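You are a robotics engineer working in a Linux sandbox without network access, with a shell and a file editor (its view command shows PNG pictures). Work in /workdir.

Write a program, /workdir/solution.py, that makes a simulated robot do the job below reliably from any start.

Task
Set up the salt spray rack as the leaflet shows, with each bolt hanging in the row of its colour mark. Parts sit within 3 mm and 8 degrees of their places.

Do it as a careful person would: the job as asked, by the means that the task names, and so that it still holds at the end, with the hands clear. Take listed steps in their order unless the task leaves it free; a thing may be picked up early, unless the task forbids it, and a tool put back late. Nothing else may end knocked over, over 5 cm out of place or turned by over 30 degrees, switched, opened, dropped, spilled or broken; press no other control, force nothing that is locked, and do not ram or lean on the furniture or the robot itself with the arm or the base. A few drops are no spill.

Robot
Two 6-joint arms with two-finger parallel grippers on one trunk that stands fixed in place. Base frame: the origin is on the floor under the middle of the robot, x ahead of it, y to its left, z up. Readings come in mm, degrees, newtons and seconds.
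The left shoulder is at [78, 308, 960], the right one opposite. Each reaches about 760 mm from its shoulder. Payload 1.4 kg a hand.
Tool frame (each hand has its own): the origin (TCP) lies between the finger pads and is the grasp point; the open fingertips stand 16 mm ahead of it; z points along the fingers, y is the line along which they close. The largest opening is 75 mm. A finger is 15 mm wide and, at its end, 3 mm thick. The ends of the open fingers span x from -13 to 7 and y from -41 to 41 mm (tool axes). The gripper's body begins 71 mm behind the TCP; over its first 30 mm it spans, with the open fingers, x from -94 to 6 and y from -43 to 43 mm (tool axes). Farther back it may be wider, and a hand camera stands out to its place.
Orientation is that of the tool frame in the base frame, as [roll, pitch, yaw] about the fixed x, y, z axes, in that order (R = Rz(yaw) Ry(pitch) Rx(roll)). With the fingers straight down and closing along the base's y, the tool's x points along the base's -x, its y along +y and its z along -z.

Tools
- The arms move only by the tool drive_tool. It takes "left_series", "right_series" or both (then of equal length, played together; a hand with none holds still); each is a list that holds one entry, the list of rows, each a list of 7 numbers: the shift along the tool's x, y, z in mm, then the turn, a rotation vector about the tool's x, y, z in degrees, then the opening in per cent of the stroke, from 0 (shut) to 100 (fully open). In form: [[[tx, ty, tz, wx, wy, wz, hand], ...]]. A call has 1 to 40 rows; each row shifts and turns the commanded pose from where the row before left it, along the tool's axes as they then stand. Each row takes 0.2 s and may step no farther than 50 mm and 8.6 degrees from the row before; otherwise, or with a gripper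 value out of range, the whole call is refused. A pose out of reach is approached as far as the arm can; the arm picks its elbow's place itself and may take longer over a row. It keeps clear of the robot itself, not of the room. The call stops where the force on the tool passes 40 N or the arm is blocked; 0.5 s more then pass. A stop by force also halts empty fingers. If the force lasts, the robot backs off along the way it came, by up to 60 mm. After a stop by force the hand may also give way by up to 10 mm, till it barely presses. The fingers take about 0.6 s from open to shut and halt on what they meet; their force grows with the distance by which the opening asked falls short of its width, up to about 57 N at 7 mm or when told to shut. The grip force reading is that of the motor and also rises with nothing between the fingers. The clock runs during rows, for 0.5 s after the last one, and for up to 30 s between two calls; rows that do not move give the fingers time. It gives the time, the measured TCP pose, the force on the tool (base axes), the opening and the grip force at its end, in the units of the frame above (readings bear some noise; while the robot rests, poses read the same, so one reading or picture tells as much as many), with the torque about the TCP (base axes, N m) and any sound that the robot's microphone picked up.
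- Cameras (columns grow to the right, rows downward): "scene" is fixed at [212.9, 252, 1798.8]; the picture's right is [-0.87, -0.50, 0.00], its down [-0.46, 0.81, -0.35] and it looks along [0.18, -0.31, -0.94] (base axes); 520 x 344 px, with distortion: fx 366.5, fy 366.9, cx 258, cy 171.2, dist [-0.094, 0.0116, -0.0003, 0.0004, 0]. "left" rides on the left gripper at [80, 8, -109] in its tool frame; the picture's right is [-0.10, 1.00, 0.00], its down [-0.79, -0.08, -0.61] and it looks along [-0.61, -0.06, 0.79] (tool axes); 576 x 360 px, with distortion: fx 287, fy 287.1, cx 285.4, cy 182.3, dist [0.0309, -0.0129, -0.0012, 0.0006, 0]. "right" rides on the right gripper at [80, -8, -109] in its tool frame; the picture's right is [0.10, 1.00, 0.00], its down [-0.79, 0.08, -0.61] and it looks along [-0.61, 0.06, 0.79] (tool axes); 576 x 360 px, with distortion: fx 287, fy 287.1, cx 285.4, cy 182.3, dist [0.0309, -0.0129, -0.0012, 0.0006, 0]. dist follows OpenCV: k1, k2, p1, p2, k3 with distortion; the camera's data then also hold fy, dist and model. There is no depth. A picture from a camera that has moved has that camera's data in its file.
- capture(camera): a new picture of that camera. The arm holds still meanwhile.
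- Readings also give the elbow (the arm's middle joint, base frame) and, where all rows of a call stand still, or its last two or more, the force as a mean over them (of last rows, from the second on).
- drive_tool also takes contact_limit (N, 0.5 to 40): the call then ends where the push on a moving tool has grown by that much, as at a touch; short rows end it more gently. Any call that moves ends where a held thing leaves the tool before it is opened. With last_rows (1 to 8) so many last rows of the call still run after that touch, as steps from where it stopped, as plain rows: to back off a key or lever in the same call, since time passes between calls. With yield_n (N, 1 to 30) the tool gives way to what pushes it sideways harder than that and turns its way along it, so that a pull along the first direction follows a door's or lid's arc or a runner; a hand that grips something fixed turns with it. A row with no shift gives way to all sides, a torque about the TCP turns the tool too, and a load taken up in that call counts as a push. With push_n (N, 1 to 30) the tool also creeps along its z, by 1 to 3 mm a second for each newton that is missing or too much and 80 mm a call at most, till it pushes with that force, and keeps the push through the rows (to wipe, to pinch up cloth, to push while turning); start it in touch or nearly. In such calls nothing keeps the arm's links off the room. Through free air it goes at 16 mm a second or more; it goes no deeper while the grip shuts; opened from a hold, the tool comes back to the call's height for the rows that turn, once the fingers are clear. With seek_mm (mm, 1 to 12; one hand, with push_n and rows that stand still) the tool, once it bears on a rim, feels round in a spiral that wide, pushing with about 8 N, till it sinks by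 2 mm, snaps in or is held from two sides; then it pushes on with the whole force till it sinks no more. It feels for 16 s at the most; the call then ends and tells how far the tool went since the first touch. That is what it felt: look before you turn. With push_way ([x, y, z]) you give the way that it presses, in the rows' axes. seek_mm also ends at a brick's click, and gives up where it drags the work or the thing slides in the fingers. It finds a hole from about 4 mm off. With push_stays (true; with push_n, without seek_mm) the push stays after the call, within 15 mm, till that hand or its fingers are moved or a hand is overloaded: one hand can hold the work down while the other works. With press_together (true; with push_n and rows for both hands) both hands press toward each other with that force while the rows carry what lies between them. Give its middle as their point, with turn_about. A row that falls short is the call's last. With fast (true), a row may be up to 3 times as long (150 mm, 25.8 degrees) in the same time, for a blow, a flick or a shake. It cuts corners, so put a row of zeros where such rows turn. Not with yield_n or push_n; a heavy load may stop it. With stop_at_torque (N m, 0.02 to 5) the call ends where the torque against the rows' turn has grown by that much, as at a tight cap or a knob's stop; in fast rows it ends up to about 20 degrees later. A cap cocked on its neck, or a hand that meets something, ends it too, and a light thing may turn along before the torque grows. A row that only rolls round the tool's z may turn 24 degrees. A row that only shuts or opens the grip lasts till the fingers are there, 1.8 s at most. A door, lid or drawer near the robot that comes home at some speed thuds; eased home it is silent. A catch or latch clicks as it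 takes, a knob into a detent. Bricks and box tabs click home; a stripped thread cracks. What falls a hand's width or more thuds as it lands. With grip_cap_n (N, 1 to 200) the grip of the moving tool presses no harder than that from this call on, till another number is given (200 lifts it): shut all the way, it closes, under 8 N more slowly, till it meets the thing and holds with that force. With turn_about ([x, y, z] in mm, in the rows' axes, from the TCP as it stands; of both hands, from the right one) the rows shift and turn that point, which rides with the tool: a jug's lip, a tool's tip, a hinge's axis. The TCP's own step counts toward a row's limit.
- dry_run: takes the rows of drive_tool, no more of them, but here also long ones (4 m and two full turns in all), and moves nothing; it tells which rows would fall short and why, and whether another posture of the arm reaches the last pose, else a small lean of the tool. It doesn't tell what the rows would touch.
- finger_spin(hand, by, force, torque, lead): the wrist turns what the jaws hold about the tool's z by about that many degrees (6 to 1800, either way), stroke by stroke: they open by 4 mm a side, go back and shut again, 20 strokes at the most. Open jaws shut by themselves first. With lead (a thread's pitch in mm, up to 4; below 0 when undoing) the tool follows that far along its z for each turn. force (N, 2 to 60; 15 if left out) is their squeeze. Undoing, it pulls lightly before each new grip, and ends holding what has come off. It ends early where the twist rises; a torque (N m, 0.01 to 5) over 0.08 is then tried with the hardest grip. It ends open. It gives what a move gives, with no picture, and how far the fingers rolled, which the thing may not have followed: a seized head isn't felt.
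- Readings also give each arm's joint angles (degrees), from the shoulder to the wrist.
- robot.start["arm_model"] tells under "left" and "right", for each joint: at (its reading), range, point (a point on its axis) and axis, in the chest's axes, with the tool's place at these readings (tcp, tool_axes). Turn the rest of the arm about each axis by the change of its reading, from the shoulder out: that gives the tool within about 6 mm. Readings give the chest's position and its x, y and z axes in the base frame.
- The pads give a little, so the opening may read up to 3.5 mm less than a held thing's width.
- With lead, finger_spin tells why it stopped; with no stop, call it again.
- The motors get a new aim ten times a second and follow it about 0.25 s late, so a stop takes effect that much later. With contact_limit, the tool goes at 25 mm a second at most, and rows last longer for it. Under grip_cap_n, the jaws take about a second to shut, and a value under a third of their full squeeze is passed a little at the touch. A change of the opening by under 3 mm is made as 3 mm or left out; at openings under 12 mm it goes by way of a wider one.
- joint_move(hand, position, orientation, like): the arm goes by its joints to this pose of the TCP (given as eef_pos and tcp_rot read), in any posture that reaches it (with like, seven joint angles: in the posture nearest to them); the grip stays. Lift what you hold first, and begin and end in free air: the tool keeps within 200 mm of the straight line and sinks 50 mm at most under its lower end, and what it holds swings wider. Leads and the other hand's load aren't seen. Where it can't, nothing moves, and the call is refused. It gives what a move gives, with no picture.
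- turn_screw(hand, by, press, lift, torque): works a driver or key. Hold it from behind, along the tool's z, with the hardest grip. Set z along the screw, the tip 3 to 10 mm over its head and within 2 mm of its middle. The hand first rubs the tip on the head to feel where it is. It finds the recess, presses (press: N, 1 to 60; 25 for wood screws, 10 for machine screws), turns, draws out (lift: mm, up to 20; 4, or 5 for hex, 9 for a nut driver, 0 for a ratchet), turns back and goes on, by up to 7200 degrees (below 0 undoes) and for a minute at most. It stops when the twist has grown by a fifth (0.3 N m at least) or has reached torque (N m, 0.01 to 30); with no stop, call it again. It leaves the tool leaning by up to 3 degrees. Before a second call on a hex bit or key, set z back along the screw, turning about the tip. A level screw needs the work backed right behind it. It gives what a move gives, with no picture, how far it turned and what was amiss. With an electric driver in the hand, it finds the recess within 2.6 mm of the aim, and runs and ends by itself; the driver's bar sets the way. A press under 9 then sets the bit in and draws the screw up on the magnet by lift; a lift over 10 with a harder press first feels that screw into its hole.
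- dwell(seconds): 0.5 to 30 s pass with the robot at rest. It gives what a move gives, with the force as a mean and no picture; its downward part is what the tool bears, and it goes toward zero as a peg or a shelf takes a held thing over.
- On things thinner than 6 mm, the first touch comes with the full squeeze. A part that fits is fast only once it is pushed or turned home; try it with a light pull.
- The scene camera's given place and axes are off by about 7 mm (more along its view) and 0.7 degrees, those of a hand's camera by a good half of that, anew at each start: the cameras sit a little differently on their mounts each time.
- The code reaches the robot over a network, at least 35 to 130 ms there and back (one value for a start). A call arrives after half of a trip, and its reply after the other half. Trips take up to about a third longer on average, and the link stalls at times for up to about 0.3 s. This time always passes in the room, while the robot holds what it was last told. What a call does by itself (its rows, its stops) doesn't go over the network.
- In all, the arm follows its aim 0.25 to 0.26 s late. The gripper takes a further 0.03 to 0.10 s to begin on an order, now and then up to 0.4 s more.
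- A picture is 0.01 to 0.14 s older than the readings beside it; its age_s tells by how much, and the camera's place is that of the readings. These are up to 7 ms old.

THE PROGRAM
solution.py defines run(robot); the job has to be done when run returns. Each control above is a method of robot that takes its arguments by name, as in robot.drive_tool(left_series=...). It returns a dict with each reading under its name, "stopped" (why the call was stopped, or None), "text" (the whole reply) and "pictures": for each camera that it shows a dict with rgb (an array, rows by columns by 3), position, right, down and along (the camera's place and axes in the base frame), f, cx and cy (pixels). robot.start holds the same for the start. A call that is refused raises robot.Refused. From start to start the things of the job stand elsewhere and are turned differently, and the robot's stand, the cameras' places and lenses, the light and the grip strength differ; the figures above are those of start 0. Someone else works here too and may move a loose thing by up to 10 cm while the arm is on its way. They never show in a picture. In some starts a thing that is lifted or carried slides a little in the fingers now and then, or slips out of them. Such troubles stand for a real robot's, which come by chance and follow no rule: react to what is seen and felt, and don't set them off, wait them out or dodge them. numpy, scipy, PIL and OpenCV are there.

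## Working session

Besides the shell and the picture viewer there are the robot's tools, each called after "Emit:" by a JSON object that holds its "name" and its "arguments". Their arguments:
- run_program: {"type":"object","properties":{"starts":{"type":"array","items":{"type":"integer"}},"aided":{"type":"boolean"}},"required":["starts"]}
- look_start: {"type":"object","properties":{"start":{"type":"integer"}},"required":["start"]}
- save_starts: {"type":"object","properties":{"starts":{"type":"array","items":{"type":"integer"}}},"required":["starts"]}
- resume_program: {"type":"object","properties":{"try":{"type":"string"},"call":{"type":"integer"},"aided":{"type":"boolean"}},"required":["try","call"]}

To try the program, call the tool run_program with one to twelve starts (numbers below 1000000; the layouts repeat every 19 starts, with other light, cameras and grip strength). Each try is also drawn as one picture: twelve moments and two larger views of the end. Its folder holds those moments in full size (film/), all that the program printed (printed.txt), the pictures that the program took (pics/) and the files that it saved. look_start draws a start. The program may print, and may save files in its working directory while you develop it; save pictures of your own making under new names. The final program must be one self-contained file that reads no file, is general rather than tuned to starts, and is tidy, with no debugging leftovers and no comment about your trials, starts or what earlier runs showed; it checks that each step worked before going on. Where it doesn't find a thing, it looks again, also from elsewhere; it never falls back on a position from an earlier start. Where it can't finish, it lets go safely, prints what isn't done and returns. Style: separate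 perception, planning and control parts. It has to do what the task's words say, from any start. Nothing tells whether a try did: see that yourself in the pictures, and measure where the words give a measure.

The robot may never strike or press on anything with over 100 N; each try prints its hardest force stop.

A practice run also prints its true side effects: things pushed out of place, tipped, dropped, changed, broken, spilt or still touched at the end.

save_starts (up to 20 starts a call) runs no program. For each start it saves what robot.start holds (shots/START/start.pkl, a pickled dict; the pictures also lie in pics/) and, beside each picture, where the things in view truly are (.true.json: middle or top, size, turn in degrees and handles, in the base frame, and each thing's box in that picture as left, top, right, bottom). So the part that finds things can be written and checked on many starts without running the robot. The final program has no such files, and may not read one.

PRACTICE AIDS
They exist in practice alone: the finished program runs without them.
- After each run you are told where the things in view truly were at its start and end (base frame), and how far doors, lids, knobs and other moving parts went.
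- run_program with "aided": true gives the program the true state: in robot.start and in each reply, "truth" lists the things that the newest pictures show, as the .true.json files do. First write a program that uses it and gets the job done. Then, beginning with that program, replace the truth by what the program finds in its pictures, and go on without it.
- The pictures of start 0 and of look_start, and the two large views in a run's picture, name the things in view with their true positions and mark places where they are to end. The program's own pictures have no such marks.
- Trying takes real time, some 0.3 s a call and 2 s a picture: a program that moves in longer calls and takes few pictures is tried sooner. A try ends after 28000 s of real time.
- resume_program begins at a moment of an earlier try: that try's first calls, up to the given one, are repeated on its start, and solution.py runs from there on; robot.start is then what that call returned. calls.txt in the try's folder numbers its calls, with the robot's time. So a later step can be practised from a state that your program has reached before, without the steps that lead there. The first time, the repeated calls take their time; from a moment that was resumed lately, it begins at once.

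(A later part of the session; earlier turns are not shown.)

```bash
cd /workdir && cat src/e_detect.py src/e_scene.py
```

```text
# ======================================================================================
# Perception: finding the loose things
# ======================================================================================

def colours_at(view, points, screens=()):
    """Pixel colours of the points that are in sight."""
    seen = view.sees(points)
    for body in screens:
        seen[seen] = ~body.hides(points[seen], view.pose.p)
    return view.lookup(view.rgb, view.project(points[seen])).astype(float)


def grid(x0, x1, y0, y1, z, cell):
    xs, ys = np.meshgrid(np.arange(x0, x1 + 1e-6, cell), np.arange(y0, y1 + 1e-6, cell), indexing='ij')
    return np.dstack([xs, ys, np.full_like(xs, z)])


def redness(rgb):
    return np.log((rgb[..., 0] + 20) / (rgb[..., 1] + 20))


def find_leaflet(views, board):
    """The leaflet as a body, found by its outline behind the board; None if it doesn't show."""
    shape, best = leaflet_shape(), (0, None)
    places = board(grid(LEAFLET_X - 28, LEAFLET_X + 28, -180, 180, 0, 4).reshape(-1, 3))
    for yaw in np.arange(-12, 13, 1.5):
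        turn, rating = board.R @ rot([0, 0, yaw]), 0
        points, steps = shape.points[::2] @ turn.T, shape.tangents[::2] @ turn.T
        for view in views:
            pixels = view.project(points + places[:, None])
            normals = view.normals(points + places.mean(0), steps)[1]
            rating = rating + ((view.contrast(view.lookup(view.tensor, pixels), normals)[0] - .15)
                               * view.lookup(view.free, pixels)).sum(1)
        best = max(best, (rating.max(), Pose(turn, places[rating.argmax()])), key=lambda option: option[0])
    if best[1] is None:
        return None
    fit = fit_body(shape, best[1], views, information((5, 5, .3), (.1, .1, 1.5)))
    return Body(shape, fit.pose) if fit.share > .3 and fit.matched > 25 else None


def find_cloth(views, board, fixtures):
    """The orange cloth as a body: the space that looks redder than the wood from every side."""
    wood = [colours_at(view, board(grid(-100, 120, -390, 390, BOARD_Z, 15).reshape(-1, 3)), fixtures) for view in views]
    level = np.median(redness(np.vstack(wood)))
    floor = board(grid(*TABLE, TABLE_Z, 6).reshape(-1, 3)).reshape(-1, int((TABLE[3] - TABLE[2]) / 6) + 1, 3)
    cells = floor + np.arange(4, 65, 6)[:, None, None, None] * UP
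    seen, red = np.zeros(cells.shape[:3]), np.zeros(cells.shape[:3])
    for view in views:
        on_wood = view.cover([fixtures[1]])
        mask = (redness(view.rgb.astype(np.float32)) > level + np.where(on_wood, .22, 0)).astype(np.uint8)
        mask = cv2.morphologyEx(mask, cv2.MORPH_CLOSE, np.ones((7, 7), np.uint8))
        pixels = view.project(cells)
        seen += view.lookup(view.free, pixels)
        red += view.lookup(view.free & (mask > 0), pixels)
    filled = np.logical_and.accumulate((seen >= 2) & (red >= .9 * seen), axis=0)
    count, labels, stats, _ = cv2.connectedComponentsWithStats(
        cv2.morphologyEx(filled[2].astype(np.uint8), cv2.MORPH_OPEN, np.ones((5, 5), np.uint8)))
    if count < 2 or stats[1:, cv2.CC_STAT_AREA].max() < 100:
        return None
    patch = cv2.dilate((labels == 1 + stats[1:, cv2.CC_STAT_AREA].argmax()).astype(np.uint8), np.ones((5, 5), np.uint8))
    points = np.vstack([cells[filled & (patch > 0)], floor[filled[0] & (patch > 0)]])
    ways = np.vstack([circle(1, z, 14) for z in (-1, .3, 1.5)])
    return Body(Shape().solid(points[np.unique((points @ ways.T).argmax(0))]), Pose())


class Clues:
    """The edges in a view that the known bodies do not explain; busy bodies carry patterns of their own."""

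    BINS = 8

    def __init__(self, view, plain, busy):
        self.view = view
        points, steps = visible_edges(view, plain, busy)
        known = np.zeros(view.free.shape, np.uint8)
        ends = np.stack([view.project(points - steps / 2), view.project(points + steps / 2)], 1)
        cv2.polylines(known, list(ends[(ends > -1e3).all((1, 2))].round().astype(np.int32)), False, 1, 4)
        normals = circle(1, 0, 2 * self.BINS)[:self.BINS].astype(np.float32)
        self.edges = np.dstack([view.contrast(view.tensor, normal)[0] * (known == 0) for normal in normals])
        self.open = view.free & view.cover(plain, -3) & ~view.cover(busy, 3)
        near = cv2.dilate(self.edges, np.ones((5, 5), np.uint8))
        chance = np.where(self.open[..., None], .3, cv2.blur(near, (41, 41)) + .2) * np.where(known, .3, 1)[..., None]
        self.score = ((near - chance) * view.free[..., None]).astype(np.float32)
        self.marked = cv2.morphologyEx(((self.edges.max(2) > .55) & self.open).astype(np.uint8), cv2.MORPH_CLOSE,
                                       cv2.getStructuringElement(cv2.MORPH_ELLIPSE, (19, 19)))

    def explain(self, body):
        cover = self.view.cover([body], 2)
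        self.open &= ~cover
        self.edges[cover], self.score[cover] = 0, -.1

    def _read(self, layers, pixels, normals):
        bins = np.round(np.arctan2(normals[..., 1], normals[..., 0]) * self.BINS / np.pi).astype(int) % self.BINS
        return layers.take(cell_index(pixels[..., 1], pixels[..., 0], layers.shape) * self.BINS + bins)

    def rate(self, points, steps, shifts):
        """How well the edge samples meet unexplained edges, for each of their shifts."""
        pixels, normals, weight = self.view.normals(points, steps)
        slopes = self.view.project(points[:, None] + np.eye(3)) - pixels[:, None]
        return weight @ self._read(self.score, pixels[:, None] + shifts @ slopes, normals[:, None])

    def support(self, body, screens):
        """The amount of the body's edges that lies on unexplained edges, and their whole amount."""
        pixels, normals, weight = self.view.normals(*body.edges(self.view.pose.p, screens))
        weight = weight * self.view.lookup(self.view.free, pixels)
        return vec(weight @ self._read(self.edges, pixels, normals), weight.sum())


def likely_spots(clues, ground):
    """Places where the views agree that something stands, as (agreement, place), the clearest first."""
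    heights = ground.heights[::2, ::2]
    cells = np.argwhere((heights > TABLE_Z - 1) & (heights < DECK_Z + 10))
    floor = np.column_stack([ground.CORNER + cells * 2 * ground.CELL, heights[tuple(cells.T)]])
    agreement = np.zeros(heights.shape, np.float32)
    for rise in (10, 25, 50):
        seen, marked = 1., 0.
        for clue in clues:
            pixels = clue.view.project(floor + rise * UP)
            seen = seen + clue.view.lookup(clue.open, pixels)
            marked = marked + clue.view.lookup(clue.open * clue.marked, pixels)
        agreement[tuple(cells.T)] += np.maximum(marked / seen - .35, 0)
    agreement = cv2.GaussianBlur(agreement, (0, 0), 2)
    peaks = np.argwhere((agreement > .04) & (agreement == cv2.dilate(agreement, np.ones((9, 9), np.uint8))))
    return sorted(((agreement[tuple(peak)], ground.CORNER + peak * 2 * ground.CELL) for peak in peaks),
                  key=lambda spot: -spot[0])


def resting_places(kind, turn, spots, ground):
    """Where the part's middle lies when it rests over those of the spots that bear it in this attitude."""
    skin = (kind.skin - kind.middle) @ turn.T
    skin = skin[skin[:, 2] < skin[:, 2].min() + (60 if kind is TUBE else 22)]
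    skin = skin[::1 + len(skin) // 70]
    gaps = ground.gap(np.moveaxis(np.pad(spots, ((0, 0), (0, 1))).T[:, :, None] + skin.T[:, None], 0, -1))
    lowest = gaps.min(1)
    touching = gaps < lowest[:, None] + 2.5
    borne = (touching @ (1. * (skin @ circle(1, 0, 6).T > -4))).all(1) & (-lowest > TABLE_Z) & (-lowest < DECK_Z + 70)
    return np.column_stack([spots, -lowest])[borne]


def guess_pose(kind, spot, clues, ground):
    """The best rough pose of a part that covers a spot, with its rating."""
    offsets, best = grid(-60, 60, -60, 60, 0, 3).reshape(-1, 3)[:, :2], (0, None)
    for turn in kind.rests:
        axis = turn[:2, 2] * kind.length * .4
        along = np.clip(offsets @ axis / (axis @ axis + 1e-6), -1, 1)
        near = norm(offsets - along[:, None] * axis) < (50 if kind is DECK else 26 if kind is FUNNEL else 19)
        places = resting_places(kind, turn, offsets[near] + spot, ground)
        if len(places) > 1:
            centre = np.median(places, 0)
            body = Body(kind.shape, Pose(turn, centre - turn @ kind.middle))
            rating = sum(2 * clue.rate(*(array[::2] for array in body.edges(clue.view.pose.p)), places - centre)
                         for clue in clues)
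            if rating.max() > best[0]:
                best = (rating.max(), body.pose.shifted(places[rating.argmax()] - centre))
    return best


def tube_way_round(pose, views):
    """The tube's pose with z toward its open end: the scale's rings run nearer to that end."""
    def ring(view, height):
        eye = pose.inv()(view.pose.p)
        arc = circle(15.5, 0, 48, phase=np.degrees(np.arctan2(eye[1], eye[0])))[np.arange(-5, 6)]
        points = pose(arc + (height + np.arange(-4.5, 4.6, .5))[:, None, None] * UP)
        levels = cv2.remap(view.rgb[..., 0].astype(np.float32), view.project(points).astype(np.float32), None,
                           cv2.INTER_LINEAR).mean(1)
        return (np.minimum(levels[:-10], levels[10:]) - levels[5:-5]).max() if view.sees(points).all() else np.nan

    depths = np.array([[ring(view, height) for height in (74, 11)] for view in views])
    top, foot = np.nansum(depths, 0) / (np.isfinite(depths).sum(0) + 1e-6)
    return pose @ Pose(rot([180, 0, 0]), (0, 0, TUBE.length)) if foot > top + 1.5 else pose


def identify(spot, kinds, clues, ground, screens):
    """The part that explains a spot best, how sure that is (1 is sure enough) and its merit."""
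    middle = vec(*spot, 20 - ground.gap(vec(*spot, 0)))
    clues = sorted((clue for clue in clues if clue.view.sees(middle)),
                   key=lambda clue: norm(clue.view.pose.p - middle) / (clue.view.sees(middle + circle(25, 0, 6)).mean() + .1))
    best = (None, 0., 0.)
    for kind in kinds if len(clues) > 1 else ():
        rating, pose = guess_pose(kind, spot, clues[:4], ground)
        if rating > 25:
            fit = fit_body(kind.shape, pose, [clue.view for clue in clues[:6]], information(5, 10), screens, (5, 4, 3, 3, 2, 2))
            part = Part(kind, fit.pose)
            met, whole = sum(clue.support(part, screens) for clue in clues[:6])
            if fit.share * (met - .2 * whole) > best[2]:
                sure = min(fit.share / .38, met / (whole + 10) / .35, fit.matched / 85)
                best = (part, sure, fit.share * (met - .2 * whole))
    if best[0] is not None and best[0].kind is TUBE:
        best[0].pose = tube_way_round(best[0].pose, [clue.view for clue in clues])
    return best


def find_parts(views, wanted, plain, busy, ground):
    """Searches the views for a list of kinds: gives the parts found and the places that need a closer look."""
    clues = [Clues(view, plain, busy) for view in views]
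    kinds, found, doubts, tried = [kind for kind in KINDS if kind in wanted], [], [], []
    spots = likely_spots(clues, ground)
    while spots and len(tried) < 12 + len(wanted):
        agreement, spot = spots.pop(0)
        if agreement < .3 and all(sum(part.kind is kind for _, part in found) >= wanted.count(kind) for kind in kinds):
            break
        if all(norm(spot - other) > 14 for other in tried):
            part, sure, merit = identify(spot, kinds, clues, ground, plain + busy + [part for _, part in found])
            if sure >= 1:
                found.append((merit, part))
                for clue in clues:
                    clue.explain(part)
                spots = likely_spots(clues, ground)
            else:
                tried.append(spot)
                doubts.append((sure + agreement, vec(*spot, 15 - ground.gap(vec(*spot, 0)))))
    found.sort(key=lambda item: -item[0])
    parts = [part for kind in kinds for part in [part for _, part in found if part.kind is kind][:wanted.count(kind)]]
    return parts, [place for _, place in sorted(doubts, key=lambda doubt: -doubt[0])]


def levelled(part, ground):
    """The pose of a part, set right if it very nearly rests on level ground."""
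    kind, axis = part.kind, part.pose.axis
    tilt = kind.poises[abs(kind.poises - angle(axis, UP)).argmin()]
    levels = ground.gap(part.pose(kind.skin) * [1, 1, 0])
    if abs(tilt - angle(axis, UP)) > (9 if np.ptp(levels) < 1 else 4 * (tilt == 0)):
        return part.pose
    lying = Pose(attitude(np.degrees(np.arctan2(axis[1], axis[0])), tilt, 30))
    turn = align(axis, lying.axis) @ part.pose.R
    if tilt % 180 and kind.period:
        turns = (lying @ kind.alike).R
        turn = turns[norm(turn_of(turns @ turn.T)).argmin()]
    pose = Pose(turn, part.middle - turn @ kind.middle)
    gap = ground.gap(pose(kind.skin)).min()
    return pose.shifted(-gap * UP) if abs(gap) < 4 else part.pose


def tone(views, body, board, screens):
    """Yellowness and brightness of a body, beside those of the board's wood in the same pictures."""
    wood, tones = board(grid(-100, 120, -390, 390, BOARD_Z, 15).reshape(-1, 3)), []
    for view in views:
        middle = np.vstack(body.hulls()).mean(0)
        nearer = [other for other in screens if isinstance(other, Part) and other is not body
                  and norm(other.middle - view.pose.p) < norm(middle - view.pose.p) - 15]
        own = view.rgb[view.cover([body], -2) & view.free & ~view.cover(nearer)].astype(float)
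        reference = colours_at(view, wood, screens)
        if len(own) > 60 and len(reference) > 10:
            r, g, b = (np.log(own + 8) - np.log(np.median(reference, 0) + 8)).T
            tones.append((np.median((r + g) / 2 - b), np.median(g)))
    return np.median(tones, 0) if tones else None


def sort_by_tone(tones, finishes, typical):
    """The finish of each tone, such that each of the listed finishes is given once at the most."""
    costs = np.reshape([norm(seen - typical[finish]) ** 2 for seen in tones for finish in finishes], (len(tones), len(finishes)))
    return {index: finishes[choice] for index, choice in zip(*linear_sum_assignment(costs))}


# ======================================================================================
# Perception: what is known of the work place
# ======================================================================================

FLOOR = Body(None, Pose())


class Site:
    """A place for a part on a carrier body.

    depth: how far the part goes in; slide: how far above its seat it may be let go;
    lands: the pose in which it comes to rest, if it is let go leaning."""

    def __init__(self, carrier, local, depth=0., slide=0., lands=None):
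        self.carrier, self.local, self.depth, self.slide, self.lands = carrier, local, depth, slide, lands

    @property
    def pose(self):
        return self.carrier.pose @ self.local

    def error(self, part):
        """How far the part is from sitting here, in mm and in degrees."""
        poses = part.pose @ part.kind.alike
        turns = norm(turn_of(poses.R @ self.pose.R.T)) if part.kind.period else angle(poses.axis, self.pose.axis)
        return norm(part.middle - self.pose(part.kind.middle)), turns.min()


class World:
    """The fixtures and all parts that are not in a hand.

    lost: parts that did not show where they were thought to be; hints: places to search first."""

    def __init__(self, board):
        self.board = board
        self.fixtures = [Body(shape(), board) for shape in (table_shape, board_shape, base_shape)]
        _, self.block, self.base = self.fixtures
        self.platform = Body(PLATFORM, Pose())
        self.leaflet = self.cloth = None
        self.lost, self.hints = [], []
        self.parts = [Part(POST, board @ Pose(None, (x, y, BOARD_Z + 2))) for x, y in POST_SEATS]
        self.parts.append(Part(DECK, board @ Pose(None, DECK_SEAT)))

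    @property
    def busy(self):
        """Leaflet and cloth; till the leaflet is found, the whole strip in which it may stand counts."""
        leaflet = self.leaflet or Body(leaflet_shape(390), self.board @ Pose(None, (LEAFLET_X - 15, 0, 0)))
        return [leaflet] + ([self.cloth] if self.cloth else [])

    def landmarks(self):
        """What a hand's camera finds its place by."""
        return self.fixtures + [part for part in self.parts if part.kind is DECK]

    def others(self, *without):
        return self.busy + [part for part in self.parts if part not in without]

    def relief(self, *without):
        return Relief(self.fixtures + [self.platform] + self.others(*without) + self.lost)

    def refit(self, body, views, shift=(1.5, 1.5, .5), turn=(1, 1, 6), screens=(), least=.34):
        """Fits a body anew: True if it shows where it was thought to be, None if it is out of sight."""
        screens = [other for other in (*self.fixtures, *self.others(body), *screens)
                   if other.shape is not body.shape or other.pose is not body.pose]
        belief = information(shift, turn)
        fit = fit_body(body.shape, body.pose, views, belief, screens)
        if fit.visible < 15:
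            return None
        if fit.traced < .5:
            fit = max([fit] + [fit_body(body.shape, start, views, belief, screens, prior=body.pose)
                               for start in scatter(body.pose, np.linalg.inv(belief), 9)[1:]],
                      key=lambda option: option.traced)
        print('    refit', body.kind.name if isinstance(body, Part) else 'base', round(fit.traced, 2), round(fit.visible), body.pose.twist_to(fit.pose))  # DEBUG
        if fit.traced > least:
            body.pose = fit.pose
        return fit.traced > least

    def lose(self, part):
        if part in self.parts:
            self.parts.remove(part)
        self.lost.append(part)
        self.hints.append(part.middle)

    def audit(self, views, parts):
        """Checks these parts against the views that were taken near them."""
        for part in parts:
            near = [view for view in views if norm(view.pose.p - part.middle) < 420 and view.sees(part.middle)]
            if len(near) > 1 and self.refit(part, near, (1.5, 1.5, .5), (1, 1, 3)) is False:
                self.lose(part)

    def missing(self):
        """The kinds of the parts whose place is not known."""
        known = [part.kind for part in self.parts]
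        return [kind for kind in KINDS for _ in range(kind.count - known.count(kind))]

    def discover(self, views, berths=()):
        """Searches the views for the missing parts: where they were, in the berths (parts posed where
        one may be stuck), then anywhere. Gives the places that need a closer look."""
        self.leaflet = self.leaflet or find_leaflet(views, self.board)
        self.cloth = self.cloth or find_cloth(views, self.board, self.fixtures)
        for guess in (*self.lost, *berths):
            if (guess.kind in self.missing() and all(norm(guess.middle - part.middle) > 12 for part in self.parts)
                    and self.refit(guess, views, (2, 2, 1), (2, 2, 20), least=.4)):
                guess.studied = True
                self.adopt([guess], views)
        if not self.missing():
            return []
        ground = Relief(self.fixtures + self.busy[:1] + [part for part in self.parts if part.kind is DECK])
        found, doubts = find_parts(views, self.missing(), self.fixtures + self.parts, self.busy, ground)
        for part in found:
            part.pose = levelled(part, ground)
        self.adopt(found, views)
        return doubts

    def adopt(self, found, views):
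        """Takes in parts that were found; each bolt gets one of the finishes that are missing."""
        screens = self.fixtures + self.others() + found
        tones = [(part, tone(views, part, self.board, screens)) for part in found if part.kind is BOLT]
        tones = [(part, seen) for part, seen in tones if seen is not None]
        known = [part.finish for part in self.parts]
        open_ = [finish for finish in FINISHES for _ in range(2 - known.count(finish))]
        finishes = sort_by_tone([seen for _, seen in tones], open_, BOLT_TONES)
        for index, finish in finishes.items():
            tones[index][0].finish = finish
        self.parts += [part for part in found if part.kind is not BOLT] + [tones[index][0] for index in finishes]
        self.lost = [part for part in self.lost if part not in self.parts and part.kind in self.missing()]
        for part in found: print('  found', part.kind.name, part.finish, part.middle, part.pose.axis)  # DEBUG

    def read_marks(self, views):
        """The row that is marked for each finish; None unless all three marks show."""
        marks = [Body(Shape().box(MARK_X - 7, MARK_X + 7, DECK_Y + row - 15, DECK_Y + row + 15, BASE_Z - .1, BASE_Z),
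                      self.board) for row in ROWS]
        tones = [tone(views, mark, self.board, self.fixtures + self.others()) for mark in marks]
        if any(seen is None for seen in tones):
            return None
        return {finish: ROWS[index] for index, finish in sort_by_tone(tones, FINISHES, MARK_TONES).items()}
```

```bash
cd /workdir && cat src/f_plan.py src/f_task.py src/g_arm.py
```

```text
# ======================================================================================
# Planning: clearance and routes
# ======================================================================================

CROWDED = 1000.
CEILING = 850.
GAPS = (((2, .5), (4, 1.5), (8, 2)), ((2, 2), (6, 5), (12, 8)), ((6, 5), (12, 11), (22, 20)))


def crowding(relief, tool, opening, side):
    """A cost for hand poses: nothing in free space, a little near things, CROWDED in collision."""
    cost = np.zeros(len(tool.p))
    for group, levels in enumerate(GAPS):
        open_ = np.flatnonzero(cost < CROWDED)
        placed = tool[open_](hand_probes(opening[open_] if np.ndim(opening) else opening, side, [group]))
        for (aside, below), price in zip(levels[::-1], (1., 4., CROWDED)):
            near = (relief.gap(placed, aside) < below).any(1)
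            open_, placed = open_[near], placed[near]
            cost[open_] += price
    return cost


def arm_is_clear(relief, kinematics, joints):
    """Whether wrist and forearm keep well clear at these joint angles."""
    tool, elbow, wrist = kinematics.links(joints)
    housing = tool(vec(-HAND_ASIDE, 0, -HAND))
    out = unit((wrist - kinematics.foot) * [1, 1, 0])
    points = np.stack([housing, housing + 45 * out, wrist, (wrist + housing) / 2 + 45 * out, (wrist + elbow) / 2], -2)
    return (relief.gap(points, 44) > 45).all(-1)


def joint_line(a, b, step):
    return np.linspace(a, b, 2 + int(np.abs(b - a).max() / step))


def plan_route(relief, tracker, start, goal, opening, load=None):
    """Joint waypoints from start to goal that keep clear and travel above the loose things."""
    kinematics = tracker.kinematics
    outline = np.vstack([hand_probes(opening, kinematics.side)[::3]] + ([] if load is None else [load]))

    def price(a, b):
        joints = joint_line(a, b, 1.5)
        tool = tracker.pose(joints)
        points = tool(outline)
        cost = crowding(relief, tool, opening, kinematics.side) + CROWDED * ~arm_is_clear(relief, kinematics, joints)
        if load is not None:
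            held = tool(load)
            cost += CROWDED * (relief.gap(held, 2) < 1).any(1) + 4 * (relief.gap(held, 12) < 12).any(1)
        travel = np.diff(points, axis=0)
        low = np.clip((CEILING - points[1:, :, 2]) / 20, 0, 2)
        return (norm(travel).max(1).sum() / 100 + (low * norm(travel[..., :2])).max(1).sum() / 15
                + cost[1:-1].sum() * (1 if cost[1:-1].max(initial=0) >= CROWDED else .3))

    def stops(joints):
        pose = tracker.pose(joints)
        inward = unit((kinematics.foot - pose.p) * [1, 1, 0])
        shifts = [rise * UP + back * inward for rise in (30, 65, 100, 140) for back in (0, .8 * rise)]
        found = tracker.readings(pose.shifted(np.array(shifts)))
        return [(joints, 0.)] + [(q, price(joints, q)) for q in found[kinematics.slack(found) > 1]]

    best = (price(start, goal), [start, goal])
    if best[0] > 1 + norm(tracker.pose(start).p - tracker.pose(goal).p) / 70:
        pairs = sorted(((ca + cb, a, b) for a, ca in stops(start) for b, cb in stops(goal)), key=lambda pair: pair[0])
        for ends, a, b in pairs:
            if ends + 1 < best[0]:
                middle = (a + b) / 2
                high = vec(middle[0], 10, 80, 65, 90, middle[5])
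                best = min(best, (ends + price(a, b), [start, a, b, goal]), key=lambda option: option[0])
                if best[0] >= CROWDED / 20:
                    best = min(best, (ends + price(a, high) + price(high, b), [start, a, high, b, goal]),
                               key=lambda option: option[0])
    return best[1] if best[0] < CROWDED else None


# ======================================================================================
# Planning: where to look from
# ======================================================================================

def plan_views(world, tracker, sample, targets, limit, rng, near=330.):
    """Joint readings from which a hand's camera sees the targets, each from three sides if it can.

    sample is any view of that camera, posed in the tool frame."""
    relief, side = world.relief(), tracker.kinematics.side
    count = 5000
    places = targets[rng.integers(len(targets), size=count)] * [1, 1, 0] + rng.uniform((-260, -170, 870), (40, 170, 990), (count, 3))
    outward = places - tracker.kinematics.foot
    tools = Pose(tool_turn(np.degrees(np.arctan2(outward[:, 1], outward[:, 0])) + rng.uniform(-80, 80, count),
                           rng.uniform(-20, 35, count)), places)
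    joints = tracker.readings(tools)
    good = (tracker.kinematics.slack(joints) > 6) & (places[:, 1] * side > -150)
    tools, joints = tools[good], joints[good]
    outline = tools(hand_probes(FULL_OPENING, side)[::3])
    good = ((relief.gap(outline, 44) > 30) & (outline[..., 2] > CEILING + 10)).all(1) & arm_is_clear(relief, tracker.kinematics, joints)
    tools, joints = tools[good][:700], joints[good][:700]
    eyes, back = tools(sample.pose.p), tools.inv()
    landmarks = np.vstack([body.pose(body.shape.points[::6]) for body in world.fixtures[1:]])
    anchored = np.clip(sample.sees(back(landmarks)).sum(1) / 35, 0, 1) ** 2
    rays = eyes[:, None] - targets
    worth = sample.sees(back(targets)) * np.minimum(near / norm(rays), 1) ** 2 * anchored[:, None]
    for aside in circle(22, 0, 4):
        worth *= .5 + .5 * sample.sees(back(targets + aside))
    for distance in (30, 55, 90):
        worth *= relief.gap(targets + unit(rays) * distance) > 0
    need, chosen = np.ones(len(targets)), []
    while len(joints) and len(chosen) < limit:
        gain = worth @ need
        best = gain.argmax()
        if gain[best] < .035 * len(targets) * (len(chosen) > 2):
            break
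        chosen.append(joints[best])
        need = need * (1 - .55 * worth[best])
        worth = worth * np.where(worth[best] > .3, np.clip(angle(rays, rays[best]) / 25, 0, 1), 1)
    tour = [tracker.joints]
    while chosen:
        tour.append(chosen.pop(int(np.argmin([norm(q - tour[-1]) for q in chosen]))))
    return tour[1:]


# ======================================================================================
# Planning: how to grip a part and where to set it down on its way
# ======================================================================================

STAND_OFF = 38.
PICK_PLAY, RELEASE_PLAY = 13., 7.
GIVE = 3.
HOP_COST = 14.
BANKS, YAWS = (0, -9, 9), (0, -12, 12, -24, 24)


def ease(relief, tracker, tools, openings, rise):
    """The cost of working at these tool poses, coming along the fingers and going up by rise, and the poses,
    each lifted by up to GIVE where that takes the fingertips off the ground."""
    kinematics, side = tracker.kinematics, tracker.kinematics.side
    near = (tools.axis[:, 2] < -.2) & (norm(tools.p - kinematics.foot) < 760)
    lift, openings = np.zeros(len(near)), np.minimum(openings + np.zeros(len(near)), FULL_OPENING)
    lift[near] = np.maximum(1 - relief.gap(tools[near](hand_probes(openings[near], side, [0])), 2).min(1), 0)
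    cost = np.where(near & (lift < GIVE), lift, CROWDED)
    tools = tools.shifted(lift[:, None] * UP)
    for back, up, share in ((0, 0, 1), (0, rise, .3), (STAND_OFF, 0, .3), (14, 0, .3), (0, rise / 2, .3)):
        index = np.flatnonzero(cost < CROWDED)
        if len(index):
            poses = tools[index].shifted(up * UP - back * tools.axis[index])
            joints = tracker.readings(poses)
            slack = kinematics.slack(joints)
            cost[index[slack < 2]] = CROWDED
            index, poses, joints, slack = (values[slack >= 2] for values in (index, poses, joints, slack))
            tight = crowding(relief, poses, openings[index], side) + CROWDED * ~arm_is_clear(relief, kinematics, joints)
            awkward = (np.maximum(14 - slack, 0) / 6 + np.maximum(72 - joints[:, 2], 0) / 9
                       + abs(joints[:, 4] - 90) / 60 + abs(joints[:, 5]) / 150)
            cost[index] += np.where(tight >= CROWDED, CROWDED, share * (tight + awkward))
    return cost, tools


def hold_options(relief, trackers, kind, pose, rise, plays, banks=(0,), yaws=(0,)):
    """For each arm and each hold of a part at this pose: the least cost, and the tool's pose, opening and skew that have it.

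    plays: how much wider than the part the fingers may open; banks, yaws: by how much they may be turned (about
    the tool's x and the vertical) as they come, to square the part as they shut."""
    square, point, count = pose @ kind.alike[:, None] @ kind.holds, vec(0, 0, 11), len(kind.costs)
    play, bank, yaw = (values.reshape(-1, 1, 1) for values in np.meshgrid(plays, banks, yaws))
    turns = rot(yaw[:, 0] * UP)[:, None, None] @ square.R @ rot(bank[:, 0] * vec(1, 0, 0))[:, None, None]
    tools = Pose(turns.reshape(-1, 3, 3), (square(point) - turns @ point).reshape(-1, 3))
    skew, widths = np.hypot(bank, yaw), np.tile(kind.widths, (len(square.p), 1))
    openings, skews = (widths + play + .4 * skew).ravel(), (skew + 0 * widths).ravel()
    extra = (2.5 * (plays[0] - play) + 4 * (skew > 0) + skew * np.where((skew <= 12) | (widths < 40), .25, CROWDED)).ravel()
    found = []
    for tracker in trackers:
        cost, lifted = ease(relief, tracker, tools, openings, rise)
        least = (cost + extra).reshape(-1, count).argmin(0) * count + np.arange(count)
        found.append(((cost + extra)[least] + kind.costs, lifted.R[least], lifted.p[least], openings[least], skews[least]))
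    costs, turns, places, openings, skews = joined(found)
    return costs, Pose(turns, places), openings, skews


def way_out(relief, part):
    """How far a part has to be lifted to come clear of what surrounds it."""
    return max(0., 15 - relief.gap(part.pose(part.kind.skin), 4).min())


def is_berthed(relief, part):
    """Whether a part sits in a hole, on a pin or on pegs, where it can't turn."""
    return part.kind is DECK or relief.gap(part.pose(part.kind.skin)).min() < -5


def clear_spots(world, relief, foot, count):
    """Level places with much room around them, within easy reach."""
    places = world.board(grid(-190, 150, -560, 560, 0, 10).reshape(-1, 3))
    places[:, 2] = -relief.gap(places)
    level = np.all([abs(relief.gap(places + aside)) < 1 for aside in (*circle(42, 0, 8), *circle(20, 0, 4))], 0)
    room = sum(np.clip(relief.gap(places, margin) / 20 + 1, 0, 1) for margin in (44, 60, 80, 110))
    merit = np.where(level & (relief.gap(places, 44) > -1) & (abs(places[:, 2] - TABLE_Z - 6) < 8),
                     room - abs(norm((places - foot)[:, :2]) - 380) / 70, -np.inf)
    spots = []
    while len(spots) < count and merit.max() > -2:
        spots.append(places[merit.argmax()])
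        merit[norm(places - spots[-1]) < 90] = -np.inf
    return spots


def set_down(kind, turn, spot):
    """The pose of a part that touches the ground with its middle over a spot."""
    return Pose(turn, spot - turn @ kind.middle * [1, 1, 0] - (kind.skin @ turn.T)[:, 2].min() * UP)


def stations(world, relief, part, foot):
    """Where a part can be set down for a new grip, as (cost, site)."""
    kind, found = part.kind, []
    spins = (0, 30) if kind.period == 60 else (0,)
    if kind in (BOLT, POST):
        holes = [hole for hole in BLOCK_HOLES if relief.gap(world.board(vec(*hole, BLOCK_Z + 1)), 22) > 0]
        found += [(0, Site(world.block, Pose(attitude(spin), (*hole, BOARD_Z)), BLOCK_Z - BOARD_Z, 8))
                  for hole in holes for spin in spins]
    tilt = angle(part.pose.axis, UP)
    ways = [(6, poise, poise) for poise in kind.poises if poise % 180]
    ways += [(3 + (lean - poise) / 6, lean, poise) for lean, poise in kind.falls if lean < tilt]
    for spot in clear_spots(world, relief, foot, 0 if kind is DECK else 2):
        if kind is not POST:
            found += [(25 if kind is BOLT else 0, Site(FLOOR, set_down(kind, attitude(spin), spot))) for spin in spins]
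        found += [(price, Site(FLOOR, set_down(kind, attitude(heading, lean, 30), spot),
                               lands=set_down(kind, attitude(heading, poise, 30), spot)))
                  for price, lean, poise in ways for heading in range(0, 360, 45)]
    return found


def drop_places(world, relief, part, foot):
    """Where a part can be let go on the ground just as it is held, as (cost, site)."""
    return [(60, Site(FLOOR, set_down(part.kind, part.pose.R, spot))) for spot in clear_spots(world, relief, foot, 3)]


class Hop:
    """One carry of a part: which tracker's arm does it, with what opening, the tool's pose in the part's frame
    as the fingers come (take) and when they have squared it (hold), the width held, and where to."""

    def __init__(self, cost, part, tracker, opening, take, hold, width, site):
        self.cost, self.part, self.tracker, self.site = cost, part, tracker, site
        self.opening, self.take, self.hold, self.width = opening, take, hold, width


def plan_hop(world, trackers, part, goal, whim):
    """The first carry on the cheapest way that brings the part to its goal (to any free place if that is None).

    whim(count) gives extra costs that vary the choice of grip."""
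    kind, relief = part.kind, world.relief(part)

    def put_costs(site):
        return hold_options(relief, trackers, kind, site.pose.shifted(site.slide * UP),
                            site.depth + 10 - site.slide, [RELEASE_PLAY])[0]

    def take_costs(site):
        return hold_options(relief, trackers, kind, site.lands or site.pose, site.depth + 15, [PICK_PLAY])[0]

    take, tools, openings, skews = hold_options(
        relief, trackers, kind, part.pose, way_out(relief, part), [PICK_PLAY, PICK_PLAY - 5],
        *(() if is_berthed(relief, part) else (BANKS, YAWS)))
    take, rough = take + whim(len(take)), 3 * np.maximum(skews - 12, 0)
    sites, onward = [goal], [put_costs(goal) if goal else np.full(len(take), CROWDED)]
    if take.min() < CROWDED and (take + rough + onward[0]).min() > 2 * HOP_COST:
        takers, putters = (costs.reshape(len(trackers), -1).min(1) for costs in (take, onward[0]))
        handed_over = goal and putters[takers.argmin()] >= CROWDED
        foot = vec(20, 0, 0) if handed_over else trackers[takers.argmin()].kinematics.foot
        stops = [stop for stop in stations(world, relief, part, foot)
                 if goal or norm(stop[1].pose(kind.middle) - part.middle) > 60]
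        puts = np.reshape([put_costs(site) + price + HOP_COST for price, site in stops], (len(stops), len(take)))
        takes = np.reshape([take_costs(site) for _, site in stops], puts.shape)
        rest = (takes + (onward[0] if goal else 0)).min(1)
        links = np.array([(row + puts).min(1) for row in takes]).reshape(len(stops), len(stops))
        for _ in range(3):
            rest = np.minimum(rest, (links + rest).min(1, initial=np.inf))
        sites += [site for _, site in stops]
        onward += list(puts + rest[:, None])
    total = take + np.array([costs + rough * bool(site and site.depth) for site, costs in zip(sites, onward)])
    site, choice = np.unravel_index(total.argmin(), total.shape)
    if total.min() >= CROWDED:
        return None
    arm, index = divmod(choice, len(kind.costs))
    chosen, holds = part.pose.inv() @ tools[choice], kind.alike @ kind.holds[index]
    print('  hop', round(total.min(), 1), 'take', round(take[choice], 1), 'direct', round(total[0].min(), 1), 'arm', trackers[arm].kinematics.side, 'width', round(kind.widths[index], 1), 'at', kind.holds[index](vec(-1.5, 0, 11))[2].round(), 'tilt', round(angle(tools[choice].axis, -UP)), 'skew', round(norm(turn_of(holds.R @ chosen.R.T)).min()), 'goal' if site == 0 else (sites[site].pose.p.round(), sites[site].pose.axis))  # DEBUG
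    return Hop(total.min(), part, trackers[arm], openings[choice], chosen,
               holds[norm(turn_of(holds.R @ chosen.R.T)).argmin()], kind.widths[index], sites[site])


def plan_put(relief, tracker, held, opening, site):
    """The cost of setting the held part down at a site, and the turn about its axis that suits the arm best."""
    seats = site.pose @ held.kind.alike
    cost, _ = ease(relief, tracker, seats.shifted(site.slide * UP) @ held.pose.inv(),
                   opening + RELEASE_PLAY, site.depth + 10 - site.slide)
    return cost.min(), held.kind.alike[cost.argmin()]


def release_height(relief, tool, opening, side):
    """How far above this pose the tool has to stay for its fingers to open freely."""
    fingers = np.vstack(hand_probes(vec(opening, opening + RELEASE_PLAY), side, (0, 1)))
    return np.clip(1 - relief.gap(tool(fingers)).min(), 0, 10)


def roomy_opening(relief, tool, least, side):
    """An opening of least or more that brings the fingers no nearer to anything, here and on their way out."""
    poses = tool.shifted(-np.outer((0, 12, 24), tool.axis))
    openings = np.minimum(least + vec(0, 4, 8), FULL_OPENING)
    costs = [crowding(relief, poses, opening, side).sum() for opening in openings]
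    return max(opening for opening, cost in zip(openings, costs) if opening == openings[0] or cost <= min(costs[0], 20))


# ======================================================================================
# Control: one arm
# ======================================================================================

class Arm:
    """Drives one arm by joint readings, with its joints' friction and sag allowed for."""

    def __init__(self, robot, name):
        self.robot, self.name = robot, name
        self.side = 1 if name == 'left' else -1
        self.kinematics = Kinematics(self.side)
        self.tracker = HandTracker(self.kinematics)
        self.lean, self.order = np.zeros(6), FULL_OPENING
        self._read(robot.start)
        self.command = self.joints

    def _read(self, reply):
        self.reply = reply  # DEBUG
        turn = Rotation.from_euler('xyz', reply[self.name + '_tcp_rot'], degrees=True).as_matrix()
        self.reading = Pose(turn, reply[self.name + '_eef_pos'])
        self.joints = self.kinematics.inverse(self.reading)
        if np.isnan(self.joints).any():
            self.joints = np.delete(reply[self.name + '_joint angles'], 2)
        self.opening = reply[self.name + '_opening']
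        self.tracker.follow(self.joints, self.lean)

    @property
    def pose(self):
        """The true pose of the tool."""
        return self.tracker.pose()

    def play(self, commands, opening=None, **options):
        """Sends joint commands as rows, one after the other."""
        if opening is not None:
            self.order = float(np.clip(opening, 0, FULL_OPENING))
        rows, last = [], self.kinematics.forward(self.command)
        for command in commands:
            twist = last.twist_to(self.kinematics.forward(command))
            count = 1 + int(max(norm(twist[:3]) / 48, norm(twist[3:]) / 8.3))
            for _ in range(count):
                rows.append([float(v) for v in (*(twist.reshape(2, 3) @ last.R / count).ravel(),
                                                self.order / FULL_OPENING * 100)])
                last = last.moved(twist / count)
        for first in range(0, len(rows), 40):
            reply = self.robot.drive_tool(**{self.name + '_series': [rows[first:first + 40]]}, **options)
            self._read(reply)
            if reply['stopped']:
                self.command = self.joints
                raise Trouble(f"a move was stopped: {reply['stopped']}")
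        self.command = commands[-1]

    def friction(self, joints):
        """How far each joint trails its command; the shoulder trails more the farther out the hand is."""
        reach = norm((self.kinematics.forward(joints).p - self.kinematics.foot)[:2])
        return vec(.3, .3 + reach / 600, .5, .55, .5, .4)

    def trace(self, path, opening=None, free=True):
        """Follows joint readings row by row, leading each joint by its friction.

        Where the path ends in free air, what it falls short by is allowed for in the next moves."""
        commands, at, driven = [], self.joints, np.zeros(6)
        for goal in path:
            moving = abs(goal - at) > .08
            driven, at = np.where(moving, np.sign(goal - at), driven), np.where(moving, goal, at)
            commands.append(goal + driven * self.friction(goal))
        self.lean = np.where(driven, driven, self.lean)
        self.play(commands + commands[-1:], opening)
        miss = norm(self.reading.p - self.kinematics.forward(path[-1]).p)
        log_trace(self, path, driven, free)  # DEBUG
        if free:
            self.command = self.command + (self.joints - path[-1]) * max(.5, 1 - 4 / max(miss, 1))

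    def travel(self, waypoints, opening, speed=36.):
        """Follows straight joint lines at an eased pace (speed in mm a row)."""
        dense = np.vstack([joint_line(a, b, .5) for a, b in zip(waypoints, waypoints[1:])])
        tool = self.kinematics.forward(dense)
        turning = np.maximum(angle(tool.axis[1:], tool.axis[:-1]), angle(tool.R[1:, :, 0], tool.R[:-1, :, 0]))
        length = np.append(0, np.cumsum(np.maximum(norm(np.diff(tool.p, axis=0)), 5 * turning) + 1e-6))
        count = 2 + int(length[-1] / speed)
        pace = np.minimum(1, np.minimum(np.arange(count) + 1, count - np.arange(count)) / 2.5)
        marks = np.cumsum(pace) / pace.sum() * length[-1]
        self.trace(np.column_stack([np.interp(marks, length, column) for column in dense.T]), opening)

    def slide(self, poses, step=10., free=True):
        """Moves the tool along straight lines through true poses (step in mm a row)."""
        path = []
        for start, goal in zip([self.pose, *poses], poses):
            twist = start.twist_to(goal)
            shares = np.linspace(0, 1, 2 + int(max(norm(twist[:3]), 4 * norm(twist[3:])) / step))[1:]
            path += [self.tracker.readings(start.moved(share * twist)) for share in shares]
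        if not np.isfinite(path).all():
            raise Trouble('a place is out of reach')
        self.trace(path, free=free)

    def reach(self, goal, step=10., within=3.):
        """Slides to a pose in free air, and again till it is there."""
        for _ in range(4):
            self.slide([goal], step)
            print('    reach', self.pose.twist_to(goal))  # DEBUG
            if norm(self.pose.p - goal.p) < within:
                break

    def grip(self, opening, force=200):
        """Opens or shuts the fingers, pressing with that force at the most."""
        self.play([self.command] * 2, opening, grip_cap_n=force)
```

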